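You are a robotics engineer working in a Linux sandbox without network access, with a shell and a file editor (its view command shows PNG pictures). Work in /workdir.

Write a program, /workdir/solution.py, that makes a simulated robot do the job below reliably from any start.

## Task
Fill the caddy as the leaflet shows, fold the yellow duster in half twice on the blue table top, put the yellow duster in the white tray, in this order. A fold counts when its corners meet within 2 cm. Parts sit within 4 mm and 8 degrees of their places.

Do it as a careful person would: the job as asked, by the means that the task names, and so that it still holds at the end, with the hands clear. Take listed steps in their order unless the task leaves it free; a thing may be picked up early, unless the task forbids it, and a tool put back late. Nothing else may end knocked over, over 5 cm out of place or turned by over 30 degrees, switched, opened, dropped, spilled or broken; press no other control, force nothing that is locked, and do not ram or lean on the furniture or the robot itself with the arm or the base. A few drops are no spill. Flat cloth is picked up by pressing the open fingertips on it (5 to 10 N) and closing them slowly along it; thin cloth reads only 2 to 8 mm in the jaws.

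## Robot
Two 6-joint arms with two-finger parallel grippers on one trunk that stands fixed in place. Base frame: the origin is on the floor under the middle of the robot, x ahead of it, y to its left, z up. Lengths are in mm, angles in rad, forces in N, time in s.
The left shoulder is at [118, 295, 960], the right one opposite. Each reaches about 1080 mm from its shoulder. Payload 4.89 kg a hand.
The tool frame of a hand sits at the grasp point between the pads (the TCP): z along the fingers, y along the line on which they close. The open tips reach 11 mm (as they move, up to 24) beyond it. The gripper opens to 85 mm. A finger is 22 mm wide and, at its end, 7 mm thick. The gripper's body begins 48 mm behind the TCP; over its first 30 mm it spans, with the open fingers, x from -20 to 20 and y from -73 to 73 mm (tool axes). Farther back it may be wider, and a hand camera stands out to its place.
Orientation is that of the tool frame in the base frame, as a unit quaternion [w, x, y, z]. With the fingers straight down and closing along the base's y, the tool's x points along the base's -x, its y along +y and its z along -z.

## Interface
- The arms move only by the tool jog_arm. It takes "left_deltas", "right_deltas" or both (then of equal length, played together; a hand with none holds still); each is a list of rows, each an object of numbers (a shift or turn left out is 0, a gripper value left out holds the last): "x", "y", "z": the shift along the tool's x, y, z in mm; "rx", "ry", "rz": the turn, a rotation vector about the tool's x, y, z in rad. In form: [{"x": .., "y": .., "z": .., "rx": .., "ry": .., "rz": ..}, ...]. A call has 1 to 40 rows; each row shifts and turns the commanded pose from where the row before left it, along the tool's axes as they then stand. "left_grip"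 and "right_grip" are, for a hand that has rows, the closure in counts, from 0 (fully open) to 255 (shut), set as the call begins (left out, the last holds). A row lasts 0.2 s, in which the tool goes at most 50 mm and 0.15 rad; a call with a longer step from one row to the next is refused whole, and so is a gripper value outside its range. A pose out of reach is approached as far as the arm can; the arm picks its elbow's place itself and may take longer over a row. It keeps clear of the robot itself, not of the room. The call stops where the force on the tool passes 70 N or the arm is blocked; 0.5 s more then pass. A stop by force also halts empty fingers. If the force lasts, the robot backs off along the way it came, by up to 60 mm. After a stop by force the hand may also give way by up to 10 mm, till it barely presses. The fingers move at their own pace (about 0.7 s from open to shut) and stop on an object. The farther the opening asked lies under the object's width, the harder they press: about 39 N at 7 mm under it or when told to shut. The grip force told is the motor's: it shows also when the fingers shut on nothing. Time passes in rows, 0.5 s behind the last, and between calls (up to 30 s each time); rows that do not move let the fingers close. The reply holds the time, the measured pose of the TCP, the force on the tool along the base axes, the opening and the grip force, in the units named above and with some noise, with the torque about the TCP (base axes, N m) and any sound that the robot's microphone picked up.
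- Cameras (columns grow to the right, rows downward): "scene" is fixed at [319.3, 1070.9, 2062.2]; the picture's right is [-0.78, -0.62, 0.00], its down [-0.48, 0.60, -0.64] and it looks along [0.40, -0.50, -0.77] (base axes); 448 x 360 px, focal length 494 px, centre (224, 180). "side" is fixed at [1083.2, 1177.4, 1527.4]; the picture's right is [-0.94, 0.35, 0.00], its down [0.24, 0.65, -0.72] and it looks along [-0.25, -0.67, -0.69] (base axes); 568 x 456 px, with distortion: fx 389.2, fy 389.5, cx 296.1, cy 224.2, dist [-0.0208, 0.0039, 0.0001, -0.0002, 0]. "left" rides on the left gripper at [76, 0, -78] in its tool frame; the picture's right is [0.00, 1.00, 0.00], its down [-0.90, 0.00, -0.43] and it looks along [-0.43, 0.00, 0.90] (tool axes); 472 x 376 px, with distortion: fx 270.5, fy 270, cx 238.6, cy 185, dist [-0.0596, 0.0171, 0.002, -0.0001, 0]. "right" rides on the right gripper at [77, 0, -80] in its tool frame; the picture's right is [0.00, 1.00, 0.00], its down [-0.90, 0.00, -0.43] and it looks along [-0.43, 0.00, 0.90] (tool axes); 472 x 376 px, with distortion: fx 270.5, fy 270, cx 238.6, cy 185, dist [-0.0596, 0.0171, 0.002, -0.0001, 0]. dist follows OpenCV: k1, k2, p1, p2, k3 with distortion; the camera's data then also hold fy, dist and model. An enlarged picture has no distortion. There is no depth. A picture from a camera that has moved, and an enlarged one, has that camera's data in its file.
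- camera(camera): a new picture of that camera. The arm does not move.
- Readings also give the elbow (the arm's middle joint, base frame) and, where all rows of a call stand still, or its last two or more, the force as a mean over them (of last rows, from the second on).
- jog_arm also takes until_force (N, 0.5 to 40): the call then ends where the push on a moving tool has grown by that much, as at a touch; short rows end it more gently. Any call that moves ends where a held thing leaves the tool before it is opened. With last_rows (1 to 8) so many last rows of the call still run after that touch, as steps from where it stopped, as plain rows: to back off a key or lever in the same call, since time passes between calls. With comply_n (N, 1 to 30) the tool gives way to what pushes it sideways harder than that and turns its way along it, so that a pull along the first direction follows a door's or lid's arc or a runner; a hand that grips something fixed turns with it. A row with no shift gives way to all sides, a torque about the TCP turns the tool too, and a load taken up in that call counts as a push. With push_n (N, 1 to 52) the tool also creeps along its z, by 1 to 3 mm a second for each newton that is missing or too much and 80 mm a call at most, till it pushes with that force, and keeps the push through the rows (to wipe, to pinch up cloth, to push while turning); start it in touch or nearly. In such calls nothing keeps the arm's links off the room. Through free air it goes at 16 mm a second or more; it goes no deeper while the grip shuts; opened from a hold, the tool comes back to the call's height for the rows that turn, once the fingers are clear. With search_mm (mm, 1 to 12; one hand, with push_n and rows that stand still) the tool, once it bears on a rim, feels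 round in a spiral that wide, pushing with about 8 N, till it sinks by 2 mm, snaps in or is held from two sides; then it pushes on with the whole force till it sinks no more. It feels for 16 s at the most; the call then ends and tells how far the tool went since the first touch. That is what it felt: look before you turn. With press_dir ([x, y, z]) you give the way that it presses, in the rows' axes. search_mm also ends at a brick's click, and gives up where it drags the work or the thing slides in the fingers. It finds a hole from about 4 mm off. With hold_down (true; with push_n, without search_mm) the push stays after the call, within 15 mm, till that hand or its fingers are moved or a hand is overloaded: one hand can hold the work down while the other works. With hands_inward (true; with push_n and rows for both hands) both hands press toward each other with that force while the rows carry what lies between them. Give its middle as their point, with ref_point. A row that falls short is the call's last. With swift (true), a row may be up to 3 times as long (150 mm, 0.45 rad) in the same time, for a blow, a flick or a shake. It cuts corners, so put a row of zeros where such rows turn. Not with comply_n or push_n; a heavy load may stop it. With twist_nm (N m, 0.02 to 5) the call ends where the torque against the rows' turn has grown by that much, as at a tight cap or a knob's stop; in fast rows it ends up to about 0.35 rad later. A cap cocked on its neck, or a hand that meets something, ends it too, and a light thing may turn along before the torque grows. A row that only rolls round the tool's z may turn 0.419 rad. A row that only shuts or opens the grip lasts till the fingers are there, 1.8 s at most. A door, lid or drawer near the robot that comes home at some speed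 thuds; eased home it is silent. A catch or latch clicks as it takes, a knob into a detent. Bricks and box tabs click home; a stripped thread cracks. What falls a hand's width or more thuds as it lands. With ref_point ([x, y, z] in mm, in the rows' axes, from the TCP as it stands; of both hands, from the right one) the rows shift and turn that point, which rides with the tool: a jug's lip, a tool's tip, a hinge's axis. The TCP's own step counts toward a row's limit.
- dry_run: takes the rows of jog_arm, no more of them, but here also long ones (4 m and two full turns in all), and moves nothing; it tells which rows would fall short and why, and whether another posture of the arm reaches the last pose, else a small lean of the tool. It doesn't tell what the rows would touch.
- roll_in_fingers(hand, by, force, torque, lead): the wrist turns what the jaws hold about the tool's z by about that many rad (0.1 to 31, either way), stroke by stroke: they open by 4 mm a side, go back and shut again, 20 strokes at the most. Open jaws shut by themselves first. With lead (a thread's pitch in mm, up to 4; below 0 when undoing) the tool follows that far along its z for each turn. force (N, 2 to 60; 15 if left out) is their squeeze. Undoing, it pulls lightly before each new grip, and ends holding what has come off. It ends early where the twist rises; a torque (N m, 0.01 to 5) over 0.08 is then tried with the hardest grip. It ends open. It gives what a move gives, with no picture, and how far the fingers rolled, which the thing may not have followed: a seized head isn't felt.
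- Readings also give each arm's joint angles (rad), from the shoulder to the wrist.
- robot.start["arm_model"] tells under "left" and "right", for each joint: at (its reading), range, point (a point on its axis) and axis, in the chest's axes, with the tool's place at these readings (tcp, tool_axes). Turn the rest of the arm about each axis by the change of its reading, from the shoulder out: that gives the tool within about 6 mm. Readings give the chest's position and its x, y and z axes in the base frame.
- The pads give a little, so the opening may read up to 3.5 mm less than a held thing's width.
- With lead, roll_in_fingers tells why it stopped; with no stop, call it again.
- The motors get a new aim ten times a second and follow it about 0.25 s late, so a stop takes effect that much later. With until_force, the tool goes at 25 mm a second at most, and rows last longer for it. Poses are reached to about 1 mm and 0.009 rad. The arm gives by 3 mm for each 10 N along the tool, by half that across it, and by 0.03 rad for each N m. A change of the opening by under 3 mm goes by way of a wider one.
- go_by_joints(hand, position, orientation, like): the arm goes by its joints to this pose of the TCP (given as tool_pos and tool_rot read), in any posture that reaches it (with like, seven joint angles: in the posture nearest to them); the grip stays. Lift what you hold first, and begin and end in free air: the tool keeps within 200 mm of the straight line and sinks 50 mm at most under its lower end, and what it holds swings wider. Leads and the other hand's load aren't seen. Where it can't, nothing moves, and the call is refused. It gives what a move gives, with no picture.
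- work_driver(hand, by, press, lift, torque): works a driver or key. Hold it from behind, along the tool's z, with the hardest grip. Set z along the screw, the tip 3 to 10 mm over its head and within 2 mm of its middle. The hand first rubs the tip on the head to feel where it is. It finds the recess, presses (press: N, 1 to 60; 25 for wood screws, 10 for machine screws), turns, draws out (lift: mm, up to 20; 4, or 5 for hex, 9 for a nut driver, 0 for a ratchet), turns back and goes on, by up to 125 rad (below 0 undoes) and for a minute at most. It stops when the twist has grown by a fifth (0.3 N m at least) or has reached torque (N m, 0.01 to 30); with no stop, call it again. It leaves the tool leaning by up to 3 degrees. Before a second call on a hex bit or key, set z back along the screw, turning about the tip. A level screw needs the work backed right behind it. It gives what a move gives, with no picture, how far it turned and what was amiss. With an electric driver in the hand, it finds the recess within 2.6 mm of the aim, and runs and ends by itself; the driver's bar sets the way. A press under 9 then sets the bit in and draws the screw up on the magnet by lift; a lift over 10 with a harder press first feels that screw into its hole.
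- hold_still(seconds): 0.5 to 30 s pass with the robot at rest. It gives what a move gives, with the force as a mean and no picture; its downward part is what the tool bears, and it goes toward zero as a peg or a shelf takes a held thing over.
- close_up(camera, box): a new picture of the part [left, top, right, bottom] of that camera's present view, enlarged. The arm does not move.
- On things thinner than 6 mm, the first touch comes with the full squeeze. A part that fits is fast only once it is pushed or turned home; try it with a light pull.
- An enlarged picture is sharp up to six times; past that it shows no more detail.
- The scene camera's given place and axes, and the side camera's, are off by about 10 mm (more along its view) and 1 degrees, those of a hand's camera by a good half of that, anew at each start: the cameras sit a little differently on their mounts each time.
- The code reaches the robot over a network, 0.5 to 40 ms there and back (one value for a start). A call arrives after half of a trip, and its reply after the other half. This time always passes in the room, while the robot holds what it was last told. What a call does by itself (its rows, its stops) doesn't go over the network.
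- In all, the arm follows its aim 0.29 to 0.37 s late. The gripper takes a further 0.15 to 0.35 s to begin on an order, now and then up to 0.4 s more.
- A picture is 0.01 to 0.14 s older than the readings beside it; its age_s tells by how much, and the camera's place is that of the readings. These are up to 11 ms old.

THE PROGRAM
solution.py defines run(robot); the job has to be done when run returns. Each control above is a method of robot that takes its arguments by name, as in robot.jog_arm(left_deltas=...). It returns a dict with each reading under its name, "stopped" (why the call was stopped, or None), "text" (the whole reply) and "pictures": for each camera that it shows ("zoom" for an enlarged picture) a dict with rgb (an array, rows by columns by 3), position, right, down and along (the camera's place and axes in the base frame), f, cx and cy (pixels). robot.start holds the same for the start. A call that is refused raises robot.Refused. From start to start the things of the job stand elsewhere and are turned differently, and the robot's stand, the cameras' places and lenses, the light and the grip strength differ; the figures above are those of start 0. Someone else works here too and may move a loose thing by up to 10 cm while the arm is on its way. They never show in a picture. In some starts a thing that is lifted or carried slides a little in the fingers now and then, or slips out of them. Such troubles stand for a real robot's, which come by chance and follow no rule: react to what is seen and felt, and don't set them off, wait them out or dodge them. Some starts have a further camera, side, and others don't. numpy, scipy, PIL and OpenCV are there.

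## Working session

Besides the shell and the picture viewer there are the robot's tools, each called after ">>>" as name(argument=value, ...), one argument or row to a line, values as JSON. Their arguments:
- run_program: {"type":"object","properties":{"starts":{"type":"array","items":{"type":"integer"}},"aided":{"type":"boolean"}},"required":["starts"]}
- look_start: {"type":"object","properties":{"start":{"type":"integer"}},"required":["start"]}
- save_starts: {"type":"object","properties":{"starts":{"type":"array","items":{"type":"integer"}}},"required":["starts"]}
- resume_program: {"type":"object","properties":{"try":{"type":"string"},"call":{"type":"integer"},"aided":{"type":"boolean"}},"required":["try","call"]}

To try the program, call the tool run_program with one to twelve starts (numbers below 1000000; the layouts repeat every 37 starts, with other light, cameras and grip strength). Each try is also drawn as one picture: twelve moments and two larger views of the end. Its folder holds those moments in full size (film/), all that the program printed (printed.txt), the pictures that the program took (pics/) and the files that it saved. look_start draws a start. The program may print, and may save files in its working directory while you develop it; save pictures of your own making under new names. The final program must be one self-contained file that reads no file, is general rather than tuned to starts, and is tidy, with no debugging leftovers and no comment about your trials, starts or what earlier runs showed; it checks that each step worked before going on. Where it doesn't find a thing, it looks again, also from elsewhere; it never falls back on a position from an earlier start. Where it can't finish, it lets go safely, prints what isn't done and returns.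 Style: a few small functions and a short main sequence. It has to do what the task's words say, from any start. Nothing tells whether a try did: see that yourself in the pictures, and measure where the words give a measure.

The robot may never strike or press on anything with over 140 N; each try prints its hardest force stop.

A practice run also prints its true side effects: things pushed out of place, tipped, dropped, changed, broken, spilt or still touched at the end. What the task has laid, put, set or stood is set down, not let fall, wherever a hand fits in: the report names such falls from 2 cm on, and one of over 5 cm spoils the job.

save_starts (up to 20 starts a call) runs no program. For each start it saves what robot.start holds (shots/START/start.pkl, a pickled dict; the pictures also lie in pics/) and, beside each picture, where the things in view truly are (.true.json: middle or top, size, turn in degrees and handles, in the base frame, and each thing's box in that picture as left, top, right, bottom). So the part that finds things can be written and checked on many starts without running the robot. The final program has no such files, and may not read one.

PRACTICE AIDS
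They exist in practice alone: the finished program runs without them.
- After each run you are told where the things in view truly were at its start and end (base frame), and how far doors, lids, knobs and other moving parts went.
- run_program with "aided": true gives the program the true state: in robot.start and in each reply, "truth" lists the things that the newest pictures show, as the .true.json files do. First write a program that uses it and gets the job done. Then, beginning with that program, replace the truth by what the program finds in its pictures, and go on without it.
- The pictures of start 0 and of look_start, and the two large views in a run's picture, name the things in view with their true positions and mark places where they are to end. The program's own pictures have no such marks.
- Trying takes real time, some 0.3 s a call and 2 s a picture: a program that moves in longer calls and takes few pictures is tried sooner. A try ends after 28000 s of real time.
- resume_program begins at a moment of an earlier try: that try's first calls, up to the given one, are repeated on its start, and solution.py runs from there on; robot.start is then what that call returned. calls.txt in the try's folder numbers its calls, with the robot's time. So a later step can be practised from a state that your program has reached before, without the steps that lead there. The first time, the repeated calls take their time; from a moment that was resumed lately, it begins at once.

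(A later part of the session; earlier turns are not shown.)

```bash
cd /workdir; cat lab0.py lab2.py exp.py dev.py
```

```text
# ======== cloth logging
import os, sys, json, glob
def ticket():
    for k in range(99):
        try: os.mkdir('/tmp/queue/%d' % k); return k
        except FileExistsError: pass
G = SimpleNamespace(room=None, arms=None, rounds=0, most=7)
def true_corners(): return np.array((_R.truth.get('yellow duster') or {}).get('own_corners') or np.zeros((4, 3)), float)
def tf(p, n=3): return str(local(G.room.table, np.asarray(p)[..., :3])[..., :n].round().astype(int).tolist()).replace(' ', '').replace('],[', ' ').replace('[[', '[').replace(']]', ']')
def state():
    C = true_corners()
    if not C.any(): return ''
    d = np.sort(norm(C[:, None] - C)[np.triu_indices(4, 1)])
    return tf(C) + (' SPREAD %d' % d[-1] if d[-1] < 90 else ' GAPS %d %d' % tuple(d[:2]) if d[1] < 70 else '')
def tip(arm): return carry(arm.pose, [finger_tip(arm.opening) * Z])[0]
def peek(arms, width=70):
    for arm in arms:
        lens = arm.lens; p = local(arm.pose @ arm.camera_in_tool, tip(arm)); size = np.array(lens['rgb'].shape[1::-1])
        m = np.array([lens['cx'], lens['cy']]) + lens['f'] * p[:2] / p[2]; half = size * min(0.999, lens["f"] * width / p[2] / size[1]) / 2
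        m = np.clip(m, half, size - half); _R.close_up(camera=arm.name, box=np.r_[m - half, m + half].tolist())
def _seen(d, arms, room, *a):
    G.room, G.arms = room, arms
    log('SEE %.2f' % d.share, d.size.round(), 'rag %d' % d.ragged, *['F%d' % t for t in range(3) if d.lies_folded(t)], state(), norm(true_corners() - np.roll(true_corners(), 1, 0)).round().astype(int) if d.share > 0.68 else '')
    G.rounds += 1
    if G.rounds >= G.most: raise _Enough()
def _easy(r, sky, ch):
    p, w = r
    if G.room: log(' way', sys._getframe(2).f_code.co_name, ''.join(a.name[0] for a in p), tf(w[0], 2), tf(w[-1], 2), 'lean', [[int(np.degrees(np.arccos(min(1, -q[k][2, 2])))) for k in (0, -1)] for q in p.values()])
if 'OFFLINE' not in os.environ:
    _after('see_duster', _seen); _after('easiest', _easy)
    _after('pinch', lambda r, paths, *a: (log(' w', *['%.1f/%d' % (a.opening, a.readings[a.name + '_gripper_force']) for a in paths])))
    _after('can_move', lambda r, p: r or log(' dry run says no'))
    _after('draw_out', lambda r, paths, k: log(' span %d' % norm(np.subtract(*map(tip, paths)))))
    _after('find_tray', lambda r, arm, room, sky: log(' tray', tf(at(room.tray)), 'corners in it', local(room.tray, true_corners())[:, :2].round().astype(int).tolist()))
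def true_parts():
    for part in PARTS:
        t = _R.truth.get(part.name); h = part.shape.height
        part.pose = t and pose(t['centre'], np.radians(t['yaw'] + 90) * Z) @ pose(turn=(t['tilt'] > 45) * np.pi / 2 * X) @ pose(-h / 2 * Z)
def clear_parts(arm, room):
    spots = [room.table @ pose((-260 + 55 * k, 440, 0) if arm.side > 0 else (170, -250 - 60 * k, 0)) for k in range(5)]
    for part in sorted([p for p in PARTS if p.pose is not None], key=lambda p: -middle_of(p)[2]):
        if local(room.table, middle_of(part))[1] > 175: continue
        c = middle_of(part); low = part.pose[2, 2] < 0.7
        hold = frame(c * [1, 1, 0] + (760 + 4 if low else c[2] + part.shape.height / 2 - 2) * Z, axis(part.pose, 2) if low else axis(part.pose, 0), -Z)
        if abs(arm.roll(hold)) > 1.6: hold = hold @ pose(turn=np.pi * Z)
        sky = Skyline(room, PARTS); travel(arm, sky, shifted(hold, 70 * Z), opening=68, speed=240); arm.go(hold); arm.grip(0); part.pose = None
        goal = shifted(hold, (at(spots.pop(0)) - c) * [1, 1, 0])
        try:
            arm.go(arm.within_reach(shifted(hold, 170 * Z)), shifted(goal, 170 * Z), shifted(goal, 12 * Z), speed=240)
            arm.go(shifted(goal, -12 * Z), speed=25, until_force=3)
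        except Trouble: pass
        arm.grip(68); arm.go(shifted(arm.pose, 150 * Z), speed=240)
def cloth_room(robot):
    readings = dict(robot.start); arms = [Arm(robot, name, readings) for name in ("left", "right")]
    table = find_table(robot, arms); arms = sorted(arms, key=lambda arm: norm(arm.shoulder - at(table)))
    park(arms[1]); room = explore(arms[0], table); true_parts(); clear_parts(arms[0], room)
    G.room, G.arms = room, arms
    pickle.dump((arms[0].name, arms[0].mount_error, arms[0].balance, {k: v for k, v in room.__dict__.items() if k not in ('chart', 'fine')}, robot.start['arm_model'], robot.start['pictures'], {k: v for k, v in robot.start.items() if k not in ('pictures', 'truth', 'text')}), open('state.pkl', 'wb'))
    return arms, room
def resumed_room(robot, d):
    name, me, bal, rd, _, pics, st = pickle.load(open('/workdir/runs/%s/state.pkl' % d, 'rb'))
    now = robot.start; robot.start = dict(st, pictures=pics); readings = dict(robot.start)
    arms = sorted([Arm(robot, n, readings) for n in ('left', 'right')], key=lambda a: a.name != name)
    readings.update({k: v for k, v in now.items() if k != 'pictures'})
    arms[0].mount_error, arms[0].balance = me, bal; room = Room(rd['table']); room.__dict__.update(rd)
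    room.duster = room.duster * False; room.bay = find_bay(room); G.room, G.arms = room, arms
    return arms, room

# ======== sheet lab
def laying2(start, span, lane, side, profile):
    middle, line = start[:, :3].mean(axis=0), bearing(start[0, :3] - start[1, :3])
    stops, turn = stops_of(lane, profile), wrapped(bearing(side * axis(lane, 1)) - line)
    top = np.r_[middle[:2], stops[0, 2]]
    way = [start + (0, 0, rise, 0, 0) for rise in (0, 60, top[2] - middle[2])]
    way += [steps_at(pair(top + t * (stops[0] - top), line + t * turn, span), start[:, 3] + t * turn) for t in (0, 0.5)]
    forward = heading(start[:, 3] + turn) @ axis(lane, 0)
    return way + [steps_at(pair(stop, line + turn, span), start[:, 3] + turn, tilt * forward) for stop, (_, _, tilt) in zip(stops, profile)]
def pinch2(paths, sky, openings, pre=None):
    for (arm, path), o in zip(paths.items(), openings): travel(arm, sky, shifted(path[0], HOVER * Z), opening=o, speed=240, low=True)
    for _ in range(2): move({arm: [shifted(path[0], 28 * Z)] for arm, path in paths.items()})
    t0 = {a: np.array(a.readings[a.name + '_ft_torque']) for a in paths}
    for arm, path in paths.items(): arm.go(shifted(path[0], -12 * Z), speed=25, until_force=4)
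    jog({arm: [np.zeros(6)] * 3 for arm in paths}, push_n=6)
    s = ['%d' % (1000 * (np.array(a.readings[a.name + '_ft_torque']) - t0[a]) @ axis(a.pose, 0) / max(a.force[2], 1)) for a in paths]
    if pre is not None and np.any(pre):
        jog({arm: [np.r_[arm.pose[:3, :3].T @ p / 3, 0, 0, 0]] * 3 for arm, p in zip(paths, pre)}, push_n=5)
    jog({arm: [np.zeros(6)] * 6 for arm in paths}, opening=0, push_n=7)
    move({arm: [shifted(arm.pose, 12 * Z)] for arm in paths}, speed=60, opening=0)
    log(' w', *['%.1f/%d' % (a.opening, a.readings[a.name + '_gripper_force']) for a in paths], 'off', *s)
    if min(a.opening for a in paths) < 0.9:
        move({arm: [shifted(arm.pose, -10 * Z)] for arm in paths}, speed=60); let_loose(paths, 44); raise Trouble('missed')
def style_grip(c, e, out, style):
    kind, d = style; dia = unit(out - e)
    if kind == 'edge': return c + 23 * e - d * out, out, 40, 23, 0 * e
    if kind == 'diag': return c - d * dia, dia, 42, (d + 20) / 1.414 - 4, 8 * e
    if kind == 'pleat': return c + 31 * e - (d - 11) * out, -e, 44, 48, 22 * e
    if kind == 'radial': return c - d * dia, np.cross(Z, dia), 44, 32, 12 * e
def sheet(arms, room, sky, a, b, middle, styles, release, end=300):
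    line = level(a - b); out = np.cross(Z, line) * np.sign(np.cross(Z, line) @ (a - middle))
    P, D, O, I, pre = zip(style_grip(a, -line, out, styles[0]), style_grip(b, line, out, styles[1]))
    start = grips(room, np.array(P), np.array(D))
    prof = [(-55, DUSTER + 5, 0), (-55, 50, 0), (10, 38, 0), (end / 2, 25, 0), (end, 8, 0)]
    paths, way = easiest(sky, [(0, arms, laying2(start, DUSTER - sum(I), room.bay, arms[0].side, prof))])
    for arm, p in zip(paths, pre): paths[arm][1:3] = shifted(paths[arm][1:3], p)
    pinch2(paths, sky, O, pre)
    follow(paths, 1, 7, speed=170); follow(paths, 7, speed=130)
    ahead = axis(room.bay, 0); outs = [s * axis(room.bay, 1) * arms[0].side for s in (1, -1)]
    still = lambda n: {arm: [np.zeros(6)] * n for arm in arms}
    def sweep(steps, lateral=0):
        move({arm: [arm.within_reach(shifted(arm.pose, f * unit(ahead + lateral * o) + z * Z)) for f, z in steps] for arm, o in zip(arms, outs)}, speed=70)
    if release == 'plain': jog(still(1), opening=40)
    if release == 'sweep': jog(still(1), opening=44); sweep([(22, 2), (48, 32)])
    if release == 'sweepd': jog(still(1), opening=44); sweep([(22, 2), (48, 32)], 1)
    if release == 'lift': jog(still(1), opening=16); sweep([(12, 12), (32, 40)])
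    if release == 'spread':
        for arm in arms: arm.go(shifted(arm.pose, -16 * Z), speed=25, until_force=3)
        jog(still(4), opening=44, push_n=4)
        jog({arm: [np.r_[arm.pose[:3, :3].T @ o * norm(p) / 3, 0, 0, 0]] * 3 for arm, o, p in zip(arms, outs, pre)}, push_n=3)
    move({arm: [arm.within_reach(shifted(arm.pose, 70 * Z))] for arm in arms}, speed=100)
def nearest_tip(duster, p): return np.argmin(norm((duster.tips - p)[:, :2]))
def tent(arms, room, sky, duster, tips, d, opening):
    side = arms[0].side
    paths, _ = easiest(sky, [(0, arms, laying2(grips(room, duster.tips[k] - d * duster.outward[k], duster.outward[k]), 405, diagonal(room, -side), side, FROM_THE_DIAGONAL)) for k in (tips, tips[::-1])])
    pinch2(paths, sky, (opening, opening))
    follow(paths, 1, 3, speed=170); draw_out(paths, 3); follow(paths, 4, speed=130); let_loose(arms, 40)
def lengths():
    C = true_corners(); return norm(C - np.roll(C, 1, 0)).round().astype(int).tolist()

_MOST = 4
VAR = [(('edge', 11), 'plain'), (('edge', 18), 'sweep'), (('diag', 14), 'plain'), (('pleat', 12), 'spread'), (('diag', 18), 'sweepd'), (('edge', 13), 'lift'), (('radial', 28), 'spread')]
def _run(robot):
    k = ticket(); G.most = 7; log('variant', k)
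    arms, room = cloth_room(robot)
    room.duster[:], room.bay = False, find_bay(room); near = carry(room.bay, [DUSTER / 2 * X])[0]; sky = Skyline(room, PARTS); n = 3 * k
    while True:
        try:
            d = see_duster(arms, room, sky, near); C = true_corners(); L = local(room.table, C)
            if d.share < 0.4:
                log(' T', (14, 11)[k % 2]); tent(arms, room, sky, d, [nearest_tip(d, C[1]), nearest_tip(d, C[3])], (14, 11)[k % 2], 42)
            elif d.share < 0.68:
                dist = norm(C[:, None] - C); i, j = min([(0, 2), (1, 3)], key=lambda p: dist[p]); ends = [q for q in range(4) if q not in (i, j)]; best = []
                for apex, other in ((i, j), (j, i)):
                    for e in ends:
                        t = d.tips[nearest_tip(d, C[e])]; line = level(C[apex] - t); out = np.cross(Z, line) * np.sign(np.cross(Z, line) @ (t - d.middle))
                        best.append(((C[apex] - C[other]) @ out, apex, t, out @ axis(room.table, 0)))
                strip, apex, t, facing = max(best, key=lambda b: min(b[0], 18) - 2 * b[3])
                st = [('pleat', float(np.clip(strip - 6, 8, 14))), (('edge', 18), ('diag', 14))[k // 2 % 2]]; pts = [C[apex], t]
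                if (pts[0] - pts[1]) @ (arms[0].shoulder - arms[1].shoulder + 400 * axis(room.table, 0)) < 0: st, pts = st[::-1], pts[::-1]
                log(' S1 strip %d' % strip, st); sheet(arms, room, sky, *pts, d.middle, st, 'sweep')
            else:
                c = d.corners[np.argsort(local(room.table, d.corners)[:, 0])[:2]]; c = c[np.argsort(-local(room.table, c)[:, 1])]
                st, rel = VAR[n % len(VAR)]; n += 1; log(' S2', st, rel); sheet(arms, room, sky, *c, d.middle, (st, st), rel)
        except Trouble as t:
            print(t); put_down(arms, room, sky)


# ======== development harness (not part of the final program)
import pickle, time, traceback, builtins, functools
_run = run
np.set_printoptions(suppress=True, precision=1, linewidth=200)
def _offline(r): return type(r).__name__ == 'Replay'
class _Rec:
    def __init__(s, robot):
        s.robot, s.Refused, s.start, s.calls, s.truth, s.t = robot, robot.Refused, robot.start, [], {}, 0
        s.f = open('rec.pkl', 'wb') if not _offline(robot) else None
        s.keep('start', {}, robot.start)
    def keep(s, name, k, r):
        s.calls.append(name); s.t = r.get('time_s', s.t)
        for t in r.get('truth') or []:
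            o = s.truth.get(t['name']); c = lambda t: np.array(t.get('centre', t.get('top')), float)
            if o and norm(c(t) - c(o)) > 4 and t['name'] != _HELD[0] and _L and 'duster' not in t['name']: log('  moved', t['name'], c(t) - c(o), t.get('tilt'))
            s.truth[t['name']] = t
        if r.get('stopped') and 'as much as was asked' not in r['stopped'] and _L: log('  stop:', r['stopped'][:110])
        if s.f:
            r = dict(r, text=r.get('text', '')[:300] if r.get('stopped') or k.get('search_mm') else ''); r['truth'] = [{q: t.get(q) for q in ('name', 'centre', 'top', 'yaw', 'tilt', 'own_corners', 'lies_open', 'top_z') if q in t} for t in r.get('truth') or []]; k = {q: (len(v) if q.endswith('deltas') else v) for q, v in k.items()}; r['pictures'] = {n: dict(p, rgb=None) for n, p in (r.get('pictures') or {}).items()}
            pickle.dump((name, k, r), s.f); s.f.flush()
    def __getattr__(s, name):
        def call(**k):
            try: r = getattr(s.robot, name)(**k)
            except s.Refused as e:
                s.keep(name, k, {'refused': str(e)}); raise
            s.keep(name, k, r); return r
        return call
_R = None; _L = None; _HELD = [None]
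def log(*a):
    _L.write('%5.0f #%d ' % (_R.t, len(_R.calls) - 1) + ' '.join(('%.2f' % x) if isinstance(x, float) else str(x) for x in a) + '\n'); _L.flush()
_TROUBLES = [0]
class _Enough(BaseException): pass
def print(*a):
    log('!!', *a); _TROUBLES[0] += 1
    if _TROUBLES[0] >= _MOST and not _offline(_R.robot): raise _Enough()
_MOST = 4
def _err(part, T=None):
    T = part.pose if T is None else T; t = _R.truth.get(part.name)
    if T is None or not t: return '-'
    c = carry(T, [[0, 0, part.shape.height / 2]])[0]; tilt = np.degrees(np.arccos(np.clip(T[2, 2], -1, 1)))
    return '%s/%.0f(%d)' % (c - t['centre'] if norm(c - t['centre']) > 1.8 else 'ok', tilt, t['tilt'])
def _after(name, f):
    g = globals()[name]
    @functools.wraps(g)
    def h(*a, **k):
        r = g(*a, **k); f(r, *a, **k); return r
    globals()[name] = h
_after('explore', lambda r, arm, t: log('room', at(r.table), np.degrees(bearing(axis(r.table, 0))), 'caddy', at(r.caddy) - _R.truth.get('track care caddy', {}).get('centre', 0), 'mount', at(arm.mount_error)))
_after('survey', lambda r, *a, **k: log('survey', *[p.name.replace('wheel ', '')[:4] + ':' + _err(p) for p in PARTS if not p.placed and (p.pose is None or not _R.truth.get(p.name) or norm(middle_of(p) - _R.truth[p.name]['centre']) > 4)]))
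_after('inspect', lambda r, arm, room, p: log('inspect', p.name, len(r), _err(p)))
_after('plan_transfer', lambda r, *a: (not r or r.cost > 4) and log('plan', *([r.cost, 'tilts', int(np.degrees(np.arccos(min(1, -(r.start @ r.hold)[2, 2])))), int(np.degrees(np.arccos(min(1, -(r.goal @ r.hold)[2, 2])))), 'open', r.pick_opening, r.place_opening] if r else [None])))
_after('pick', lambda r, arm, room, p, *a: _HELD.__setitem__(0, p.name))
_c = [None]
def _tc(r, room, views, *a):
    if not r and len(views) > 2 or (_c[0] is not None and room.caddy is not _c[0]): log('caddy', r, len(views), at(room.caddy) - _R.truth.get('track care caddy', {}).get('centre', 0))
    _c[0] = room.caddy
_after('track_caddy', _tc)
_after('lower', lambda r, arm, t: at(arm.pose)[2] - at(t)[2] > 3 and log('lowered', at(arm.pose)[2] - at(t)[2]))
_after('seen_hold', lambda r, arm, p, hold: (r is not hold or not _err(p, arm.pose @ np.linalg.inv(r)).startswith('ok')) and log('hold', step_between(r, hold) * [1, 1, 1, 57, 57, 57] if r is not hold else 'kept', 'true', _err(p, arm.pose @ np.linalg.inv(r))))
_after('seen_seated', lambda r, arm, room, p: log('seated', r, _err(p)))
_after('put_aside', lambda r, arm, room, p, *a: log('aside', p.name, r))
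def run(robot):
    global _R, _L
    _L = open('log.txt' if not _offline(robot) else '/tmp/replay_log.txt', 'w'); _R = _Rec(robot)
    try: _run(_R)
    except _Enough: pass
    except Exception:
        log(traceback.format_exc()[-900:])
        if _offline(robot): raise
    log('end, cpu', time.process_time()); _L.close(); _R.f and _R.f.close()
```

>>> run_program(
  starts=[15,3,7,10,14,19,25,29,31,34],
  aided=true,
)

```text
start 15: the program ran to its end; ended at 255 s after 144 calls; force stops 0; side effects: none; picture: runs/034_start15/film.png
truly, at the start (base frame, mm): cleaner bottle middle [593.0, 442.0, 779.0], turned -50.0 degrees; oil bottle middle [611.0, 381.0, 779.0], turned -110.0 degrees; graphite tube middle [730.0, 525.0, 794.0], turned -90.0 degrees; wheel gauge middle [678.0, 523.0, 766.0], turned 179.0 degrees; grease pot middle [706.0, 424.0, 766.0], turned 86.0 degrees; abrasive block middle [617.0, 504.0, 765.0], turned -155.0 degrees; wheel brush middle [604.0, 748.0, 758.0], turned -70.0 degrees; yellow duster middle [723.0, 195.0, 758.0], its own corners [[765.0, 220.0, 741.0], [810.0, 153.0, 763.0], [641.0, 191.0, 741.0], [654.0, 284.0, 741.0]], 23% lying open; blue table top top [880.0, 250.0, 740.0], turned -90.0 degrees; white tray inside top [815.0, -98.0, 744.0], turned -80.0 degrees; white tray middle [815.0, -98.0, 751.0], turned -80.0 degrees; small parts board middle [765.0, 520.0, 744.0], turned -90.0 degrees
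truly, at the end (base frame, mm): cleaner bottle middle [593.0, 442.0, 779.0], turned -50.0 degrees; oil bottle middle [606.0, 691.0, 779.0], turned -110.0 degrees; graphite tube middle [730.0, 525.0, 794.0], turned -90.0 degrees; wheel gauge middle [678.0, 523.0, 766.0], turned 180.0 degrees; grease pot middle [660.0, 692.0, 757.0], turned 85.0 degrees; abrasive block middle [617.0, 504.0, 765.0], turned -155.0 degrees; wheel brush middle [604.0, 748.0, 758.0], turned -70.0 degrees; yellow duster middle [768.0, 226.0, 745.0], its own corners [[902.0, 360.0, 767.0], [861.0, 88.0, 757.0], [683.0, 290.0, 741.0], [591.0, 338.0, 742.0]], 59% lying open; blue table top top [880.0, 250.0, 740.0], turned -90.0 degrees; white tray inside top [815.0, -98.0, 744.0], turned -80.0 degrees; green t-shirt middle [1049.0, 220.0, 775.0], its own corners (two of the hem, then the upper outer ends) [[968.0, 225.0, 742.0], [1044.0, 243.0, 741.0], [1065.0, 122.0, 741.0], [988.0, 293.0, 743.0]], the middle of its top edge [1141.0, 167.0, 742.0], 18% lying open; track care caddy middle [848.0, 520.0, 760.0], turned -90.0 degrees; small parts board middle [765.0, 520.0, 744.0], turned -90.0 degrees

start 3: the program ran to its end; ended at 275 s after 135 calls; force stops 0; side effects: duster is still touched; picture: runs/034_start3/film.png
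truly, at the start (base frame, mm): cleaner bottle middle [803.0, 249.0, 779.0], turned 68.0 degrees; oil bottle middle [635.0, 267.0, 752.0], turned 179.0 degrees; graphite tube middle [730.0, 425.0, 794.0], turned -90.0 degrees; wheel gauge middle [623.0, 369.0, 766.0], turned -119.0 degrees; grease pot middle [740.0, 367.0, 766.0], turned 95.0 degrees; abrasive block middle [640.0, 428.0, 765.0], turned -90.0 degrees; wheel brush middle [687.0, 425.0, 767.0], turned -90.0 degrees; yellow duster middle [723.0, 95.0, 758.0], its own corners [[765.0, 120.0, 741.0], [810.0, 53.0, 763.0], [641.0, 91.0, 741.0], [654.0, 184.0, 741.0]], 23% lying open; blue table top top [880.0, 150.0, 740.0], turned -90.0 degrees; white tray inside top [815.0, -184.0, 744.0], turned -116.0 degrees; small parts board middle [765.0, 420.0, 744.0], turned -90.0 degrees; white tray middle [815.0, -184.0, 751.0], turned -116.0 degrees
truly, at the end (base frame, mm): cleaner bottle middle [616.0, 592.0, 779.0], turned 68.0 degrees; oil bottle middle [955.0, 262.0, 753.0], turned -174.0 degrees; graphite tube middle [730.0, 425.0, 794.0], turned -90.0 degrees; wheel gauge middle [623.0, 369.0, 766.0], turned -119.0 degrees; grease pot middle [740.0, 367.0, 766.0], turned 95.0 degrees; abrasive block middle [640.0, 428.0, 765.0], turned -90.0 degrees; wheel brush middle [687.0, 425.0, 767.0], turned -90.0 degrees; yellow duster middle [711.0, 88.0, 742.0], its own corners [[565.0, 238.0, 711.0], [583.0, -74.0, 747.0], [828.0, -24.0, 768.0], [843.0, 236.0, 765.0]], 79% lying open; blue table top top [880.0, 150.0, 740.0], turned -90.0 degrees; white tray inside top [815.0, -184.0, 744.0], turned -116.0 degrees; white tray middle [815.0, -184.0, 751.0], turned -116.0 degrees

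start 7: the program ran to its end; ended at 242 s after 115 calls; force stops 0; side effects: duster is still touched; picture: runs/034_start7/film.png
truly, at the start (base frame, mm): cleaner bottle middle [730.0, 492.0, 788.0], turned -90.0 degrees; oil bottle middle [720.0, 360.0, 788.0], turned -25.0 degrees; graphite tube middle [730.0, 425.0, 794.0], turned -90.0 degrees; wheel gauge middle [587.0, 400.0, 751.0], turned 139.0 degrees; grease pot middle [815.0, 203.0, 757.0], turned 7.0 degrees; abrasive block middle [730.0, 200.0, 756.0], turned -85.0 degrees; wheel brush middle [661.0, 404.0, 767.0], turned -16.0 degrees; yellow duster middle [723.0, 95.0, 758.0], its own corners [[765.0, 120.0, 741.0], [810.0, 53.0, 763.0], [641.0, 91.0, 741.0], [654.0, 184.0, 741.0]], 23% lying open; blue table top top [880.0, 150.0, 740.0], turned -90.0 degrees; white tray inside top [770.0, -251.0, 744.0], turned -94.0 degrees; small parts board middle [765.0, 420.0, 744.0], turned -90.0 degrees; white tray middle [770.0, -251.0, 751.0], turned -94.0 degrees; track care caddy middle [848.0, 420.0, 760.0], turned -90.0 degrees
truly, at the end (base frame, mm): cleaner bottle middle [730.0, 492.0, 788.0], turned -90.0 degrees; oil bottle middle [720.0, 360.0, 788.0], turned -25.0 degrees; graphite tube middle [730.0, 425.0, 794.0], turned -90.0 degrees; wheel gauge middle [587.0, 400.0, 751.0], turned 139.0 degrees; grease pot middle [587.0, 582.0, 757.0], turned 7.0 degrees; abrasive block middle [641.0, 584.0, 756.0], turned -85.0 degrees; wheel brush middle [661.0, 404.0, 767.0], turned -16.0 degrees; yellow duster middle [557.0, -28.0, 599.0], its own corners [[553.0, 11.0, 402.0], [588.0, -71.0, 452.0], [510.0, -27.0, 749.0], [586.0, 63.0, 606.0]], 10% lying open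; blue table top top [880.0, 150.0, 740.0], turned -90.0 degrees; white tray inside top [770.0, -251.0, 744.0], turned -94.0 degrees; white tray middle [770.0, -251.0, 751.0], turned -94.0 degrees

start 10: the program ran to its end; ended at 236 s after 114 calls; force stops 0; side effects: duster is still touched; picture: runs/034_start10/film.png
truly, at the start (base frame, mm): cleaner bottle middle [730.0, 592.0, 788.0], turned -90.0 degrees; oil bottle middle [680.0, 435.0, 788.0], turned -23.0 degrees; graphite tube middle [730.0, 525.0, 794.0], turned -90.0 degrees; wheel gauge middle [650.0, 600.0, 766.0], turned -90.0 degrees; grease pot middle [743.0, 311.0, 757.0], turned -134.0 degrees; abrasive block middle [614.0, 362.0, 756.0], turned 76.0 degrees; wheel brush middle [617.0, 460.0, 767.0], turned 89.0 degrees; yellow duster middle [723.0, 195.0, 758.0], its own corners [[765.0, 220.0, 741.0], [810.0, 153.0, 763.0], [641.0, 191.0, 741.0], [654.0, 284.0, 741.0]], 23% lying open; blue table top top [880.0, 250.0, 740.0], turned -90.0 degrees; white tray inside top [829.0, -156.0, 744.0], turned -83.0 degrees
truly, at the end (base frame, mm): cleaner bottle middle [730.0, 592.0, 788.0], turned -90.0 degrees; oil bottle middle [717.0, 387.0, 754.0], turned 58.0 degrees; graphite tube middle [730.0, 525.0, 794.0], turned -90.0 degrees; wheel gauge middle [650.0, 600.0, 766.0], turned -90.0 degrees; grease pot middle [616.0, 693.0, 757.0], turned -134.0 degrees; abrasive block middle [668.0, 694.0, 756.0], turned 76.0 degrees; wheel brush middle [617.0, 460.0, 767.0], turned 89.0 degrees; yellow duster middle [595.0, 100.0, 890.0], its own corners [[595.0, 150.0, 742.0], [600.0, 57.0, 741.0], [548.0, 87.0, 999.0], [635.0, 175.0, 896.0]], 11% lying open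; blue table top top [880.0, 250.0, 740.0], turned -90.0 degrees; white tray inside top [829.0, -156.0, 744.0], turned -83.0 degrees

start 14: the program ran to its end; ended at 333 s after 166 calls; force stops 0; side effects: none; picture: runs/034_start14/film.png
truly, at the start (base frame, mm): cleaner bottle middle [730.0, 492.0, 788.0], turned -90.0 degrees; oil bottle middle [760.0, 271.0, 752.0], turned 0.0 degrees; graphite tube middle [730.0, 425.0, 794.0], turned -90.0 degrees; wheel gauge middle [618.0, 274.0, 757.0], turned -64.0 degrees; grease pot middle [800.0, 209.0, 757.0], turned -57.0 degrees; abrasive block middle [711.0, 332.0, 765.0], turned -88.0 degrees; wheel brush middle [654.0, 362.0, 767.0], turned 69.0 degrees; yellow duster middle [723.0, 95.0, 758.0], its own corners [[765.0, 120.0, 741.0], [810.0, 53.0, 763.0], [641.0, 91.0, 741.0], [654.0, 184.0, 741.0]], 23% lying open; blue table top top [880.0, 150.0, 740.0], turned -90.0 degrees; white tray inside top [739.0, -254.0, 744.0], turned -93.0 degrees; white tray middle [739.0, -254.0, 751.0], turned -93.0 degrees; small parts board middle [765.0, 420.0, 744.0], turned -90.0 degrees
truly, at the end (base frame, mm): cleaner bottle middle [729.0, 493.0, 788.0], turned -89.0 degrees; oil bottle middle [663.0, 254.0, 753.0], turned 5.0 degrees; graphite tube middle [730.0, 426.0, 794.0], turned -89.0 degrees; wheel gauge middle [616.0, 586.0, 757.0], turned -64.0 degrees; grease pot middle [669.0, 586.0, 757.0], turned -57.0 degrees; abrasive block middle [712.0, 333.0, 765.0], turned -88.0 degrees; wheel brush middle [655.0, 363.0, 767.0], turned 70.0 degrees; yellow duster middle [805.0, 152.0, 748.0], its own corners [[719.0, 207.0, 741.0], [698.0, 58.0, 748.0], [753.0, 145.0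, 751.0], [912.0, 310.0, 746.0]], 38% lying open; blue table top top [880.0, 150.0, 740.0], turned -90.0 degrees; white tray inside top [739.0, -254.0, 744.0], turned -93.0 degrees; green t-shirt middle [1049.0, 120.0, 775.0], its own corners (two of the hem, then the upper outer ends) [[968.0, 125.0, 742.0], [1044.0, 143.0, 741.0], [1065.0, 22.0, 741.0], [988.0, 193.0, 743.0]], the middle of its top edge [1141.0, 67.0, 742.0], 18% lying open

start 19: the program ran to its end; ended at 252 s after 122 calls; force stops 0; side effects: duster is still touched; picture: runs/034_start19/film.png
truly, at the start (base frame, mm): cleaner bottle middle [742.0, 230.0, 779.0], turned 177.0 degrees; oil bottle middle [724.0, 166.0, 779.0], turned 48.0 degrees; graphite tube middle [730.0, 425.0, 794.0], turned -90.0 degrees; wheel gauge middle [650.0, 500.0, 766.0], turned -90.0 degrees; grease pot middle [743.0, 338.0, 766.0], turned -41.0 degrees; abrasive block middle [667.0, 393.0, 765.0], turned -6.0 degrees; wheel brush middle [602.0, 307.0, 758.0], turned -92.0 degrees; yellow duster middle [723.0, 94.0, 758.0], its own corners [[765.0, 120.0, 741.0], [809.0, 53.0, 763.0], [641.0, 90.0, 741.0], [650.0, 181.0, 741.0]], 23% lying open; blue table top top [880.0, 150.0, 740.0], turned -90.0 degrees; white tray inside top [769.0, -269.0, 744.0], turned -93.0 degrees; white tray middle [769.0, -269.0, 751.0], turned -93.0 degrees; small parts board middle [765.0, 420.0, 744.0], turned -90.0 degrees
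truly, at the end (base frame, mm): cleaner bottle middle [666.0, 593.0, 779.0], turned 177.0 degrees; oil bottle middle [615.0, 592.0, 779.0], turned 48.0 degrees; graphite tube middle [730.0, 425.0, 794.0], turned -90.0 degrees; wheel gauge middle [650.0, 500.0, 766.0], turned -90.0 degrees; grease pot middle [743.0, 338.0, 766.0], turned -41.0 degrees; abrasive block middle [667.0, 393.0, 765.0], turned -6.0 degrees; wheel brush middle [723.0, 593.0, 758.0], turned -92.0 degrees; yellow duster middle [634.0, 22.0, 923.0], its own corners [[568.0, 23.0, 737.0], [654.0, -14.0, 774.0], [607.0, 6.0, 1061.0], [614.0, 54.0, 901.0]], 11% lying open; blue table top top [880.0, 150.0, 740.0], turned -90.0 degrees; white tray inside top [769.0, -269.0, 744.0], turned -93.0 degrees

start 25: the program ran to its end; ended at 218 s after 109 calls; force stops 0; side effects: none; picture: runs/034_start25/film.png
truly, at the start (base frame, mm): cleaner bottle middle [730.0, 492.0, 788.0], turned -90.0 degrees; oil bottle middle [610.0, 215.0, 779.0], turned 8.0 degrees; graphite tube middle [730.0, 425.0, 794.0], turned -90.0 degrees; wheel gauge middle [634.0, 339.0, 766.0], turned 2.0 degrees; grease pot middle [714.0, 218.0, 757.0], turned 110.0 degrees; abrasive block middle [640.0, 428.0, 765.0], turned -90.0 degrees; wheel brush middle [724.0, 317.0, 767.0], turned -134.0 degrees; yellow duster middle [723.0, 95.0, 758.0], its own corners [[765.0, 120.0, 741.0], [810.0, 53.0, 763.0], [641.0, 91.0, 741.0], [654.0, 184.0, 741.0]], 23% lying open; blue table top top [880.0, 150.0, 740.0], turned -90.0 degrees; white tray inside top [822.0, -226.0, 744.0], turned -97.0 degrees; small parts board middle [765.0, 420.0, 744.0], turned -90.0 degrees; track care caddy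 middle [848.0, 420.0, 760.0], turned -90.0 degrees
truly, at the end (base frame, mm): cleaner bottle middle [730.0, 492.0, 788.0], turned -90.0 degrees; oil bottle middle [618.0, 587.0, 779.0], turned 8.0 degrees; graphite tube middle [730.0, 425.0, 794.0], turned -90.0 degrees; wheel gauge middle [634.0, 339.0, 766.0], turned 2.0 degrees; grease pot middle [725.0, 585.0, 757.0], turned 110.0 degrees; abrasive block middle [640.0, 428.0, 765.0], turned -90.0 degrees; wheel brush middle [671.0, 589.0, 758.0], turned -134.0 degrees; yellow duster middle [781.0, 109.0, 744.0], its own corners [[876.0, 259.0, 745.0], [861.0, -22.0, 744.0], [666.0, 116.0, 741.0], [612.0, 225.0, 760.0]], 63% lying open; blue table top top [880.0, 150.0, 740.0], turned -90.0 degrees; white tray inside top [822.0, -226.0, 744.0], turned -97.0 degrees; green t-shirt middle [1049.0, 120.0, 775.0], its own corners (two of the hem, then the upper outer ends) [[968.0, 125.0, 742.0], [1044.0, 143.0, 741.0], [1065.0, 22.0, 741.0], [988.0, 193.0, 743.0]], the middle of its top edge [1141.0, 67.0, 742.0], 18% lying open

start 29: the program ran to its end; ended at 173 s after 104 calls; force stops 0; side effects: none; picture: runs/034_start29/film.png
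truly, at the start (base frame, mm): cleaner bottle middle [730.0, 492.0, 788.0], turned -90.0 degrees; oil bottle middle [624.0, 243.0, 779.0], turned -111.0 degrees; graphite tube middle [730.0, 425.0, 794.0], turned -90.0 degrees; wheel gauge middle [650.0, 500.0, 766.0], turned -90.0 degrees; grease pot middle [689.0, 243.0, 757.0], turned -94.0 degrees; abrasive block middle [640.0, 428.0, 765.0], turned -90.0 degrees; wheel brush middle [721.0, 173.0, 758.0], turned 6.0 degrees; yellow duster middle [722.0, 94.0, 758.0], its own corners [[765.0, 120.0, 741.0], [809.0, 53.0, 763.0], [644.0, 92.0, 741.0], [644.0, 182.0, 741.0]], 23% lying open; blue table top top [880.0, 150.0, 740.0], turned -90.0 degrees; white tray inside top [758.0, -268.0, 744.0], turned -54.0 degrees; small parts board middle [765.0, 420.0, 744.0], turned -90.0 degrees; white tray middle [758.0, -268.0, 751.0], turned -54.0 degrees; track care caddy middle [848.0, 420.0, 760.0], turned -90.0 degrees
truly, at the end (base frame, mm): cleaner bottle middle [725.0, 507.0, 766.0], turned 179.0 degrees; oil bottle middle [580.0, 593.0, 753.0], turned -88.0 degrees; graphite tube middle [752.0, 473.0, 758.0], turned -17.0 degrees; wheel gauge middle [650.0, 500.0, 766.0], turned -90.0 degrees; grease pot middle [733.0, 589.0, 758.0], turned -88.0 degrees; abrasive block middle [640.0, 428.0, 765.0], turned -90.0 degrees; wheel brush middle [667.0, 604.0, 758.0], turned 6.0 degrees; yellow duster middle [696.0, 510.0, 770.0], its own corners [[802.0, 415.0, 794.0], [725.0, 592.0, 800.0], [685.0, 403.0, 752.0], [614.0, 559.0, 741.0]], 29% lying open; blue table top top [880.0, 150.0, 740.0], turned -90.0 degrees; white tray inside top [758.0, -268.0, 744.0], turned -54.0 degrees; track care caddy middle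 [848.0, 420.0, 760.0], turned -90.0 degrees; small parts board middle [765.0, 420.0, 744.0], turned -90.0 degrees; caddy leaflet middle [1071.0, 493.0, 873.0], turned -89.0 degrees

start 31: the program ran to its end; ended at 435 s after 203 calls; force stops 0; side effects: none; picture: runs/034_start31/film.png
truly, at the start (base frame, mm): cleaner bottle middle [620.0, 152.0, 779.0], turned -87.0 degrees; oil bottle middle [585.0, 357.0, 779.0], turned 144.0 degrees; graphite tube middle [730.0, 425.0, 794.0], turned -90.0 degrees; wheel gauge middle [767.0, 391.0, 766.0], turned 148.0 degrees; grease pot middle [649.0, 229.0, 757.0], turned -31.0 degrees; abrasive block middle [817.0, 171.0, 756.0], turned 16.0 degrees; wheel brush middle [675.0, 364.0, 767.0], turned -135.0 degrees; yellow duster middle [721.0, 94.0, 758.0], its own corners [[764.0, 124.0, 741.0], [808.0, 50.0, 764.0], [643.0, 96.0, 741.0], [647.0, 185.0, 741.0]], 24% lying open; blue table top top [880.0, 150.0, 740.0], turned -90.0 degrees; white tray inside top [749.0, -181.0, 744.0], turned -105.0 degrees; white tray middle [749.0, -181.0, 751.0], turned -105.0 degrees; small parts board middle [765.0, 420.0, 744.0], turned -90.0 degrees; track care caddy middle [848.0, 420.0, 760.0], turned -90.0 degrees
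truly, at the end (base frame, mm): cleaner bottle middle [616.0, 585.0, 779.0], turned -87.0 degrees; oil bottle middle [598.0, 315.0, 752.0], turned -126.0 degrees; graphite tube middle [730.0, 425.0, 794.0], turned -90.0 degrees; wheel gauge middle [767.0, 391.0, 766.0], turned 148.0 degrees; grease pot middle [658.0, 584.0, 757.0], turned -33.0 degrees; abrasive block middle [720.0, 590.0, 756.0], turned 13.0 degrees; wheel brush middle [675.0, 364.0, 767.0], turned -135.0 degrees; yellow duster middle [741.0, 114.0, 742.0], its own corners [[907.0, -12.0, 742.0], [579.0, -8.0, 745.0], [582.0, 284.0, 741.0], [887.0, 264.0, 754.0]], 86% lying open; blue table top top [880.0, 150.0, 740.0], turned -90.0 degrees; white tray inside top [748.0, -183.0, 744.0], turned -104.0 degrees; green t-shirt middle [1049.0, 120.0, 775.0], its own corners (two of the hem, then the upper outer ends) [[968.0, 125.0, 742.0], [1044.0, 143.0, 741.0], [1065.0, 22.0, 741.0], [988.0, 193.0, 743.0]], the middle of its top edge [1141.0, 67.0, 742.0], 18% lying open; track care caddy middle [848.0, 420.0, 760.0], turned -90.0 degrees; small parts board middle [765.0, 420.0, 744.0], turned -90.0 degrees

start 34: the program ran to its end; ended at 418 s after 196 calls; force stops 0; side effects: none; picture: runs/034_start34/film.png
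truly, at the start (base frame, mm): cleaner bottle middle [730.0, 492.0, 788.0], turned -90.0 degrees; oil bottle middle [802.0, 193.0, 779.0], turned -23.0 degrees; graphite tube middle [730.0, 425.0, 794.0], turned -90.0 degrees; wheel gauge middle [738.0, 249.0, 757.0], turned -38.0 degrees; grease pot middle [746.0, 364.0, 766.0], turned 69.0 degrees; abrasive block middle [645.0, 411.0, 765.0], turned -15.0 degrees; wheel brush middle [676.0, 233.0, 758.0], turned 60.0 degrees; yellow duster middle [723.0, 95.0, 758.0], its own corners [[765.0, 120.0, 741.0], [810.0, 53.0, 763.0], [641.0, 91.0, 741.0], [654.0, 184.0, 741.0]], 23% lying open; blue table top top [880.0, 150.0, 740.0], turned -90.0 degrees; white tray inside top [803.0, -287.0, 744.0], turned -82.0 degrees; small parts board middle [765.0, 420.0, 744.0], turned -90.0 degrees; track care caddy middle [848.0, 420.0, 760.0], turned -90.0 degrees
truly, at the end (base frame, mm): cleaner bottle middle [730.0, 492.0, 788.0], turned -90.0 degrees; oil bottle middle [613.0, 594.0, 779.0], turned -23.0 degrees; graphite tube middle [730.0, 425.0, 794.0], turned -90.0 degrees; wheel gauge middle [722.0, 593.0, 757.0], turned -38.0 degrees; grease pot middle [746.0, 364.0, 766.0], turned 69.0 degrees; abrasive block middle [645.0, 411.0, 765.0], turned -15.0 degrees; wheel brush middle [670.0, 592.0, 758.0], turned 59.0 degrees; yellow duster middle [736.0, 116.0, 741.0], its own corners [[907.0, 273.0, 741.0], [897.0, -49.0, 741.0], [561.0, -46.0, 736.0], [584.0, 284.0, 752.0]], 98% lying open; blue table top top [880.0, 150.0, 740.0], turned -90.0 degrees; white tray inside top [803.0, -287.0, 744.0], turned -82.0 degrees; green t-shirt middle [1049.0, 120.0, 775.0], its own corners (two of the hem, then the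 upper outer ends) [[968.0, 125.0, 742.0], [1044.0, 143.0, 741.0], [1065.0, 22.0, 741.0], [988.0, 193.0, 743.0]], the middle of its top edge [1141.0, 67.0, 742.0], 18% lying open; track care caddy middle [848.0, 420.0, 760.0], turned -90.0 degrees; small parts board middle [765.0, 420.0, 744.0], turned -90.0 degrees
```

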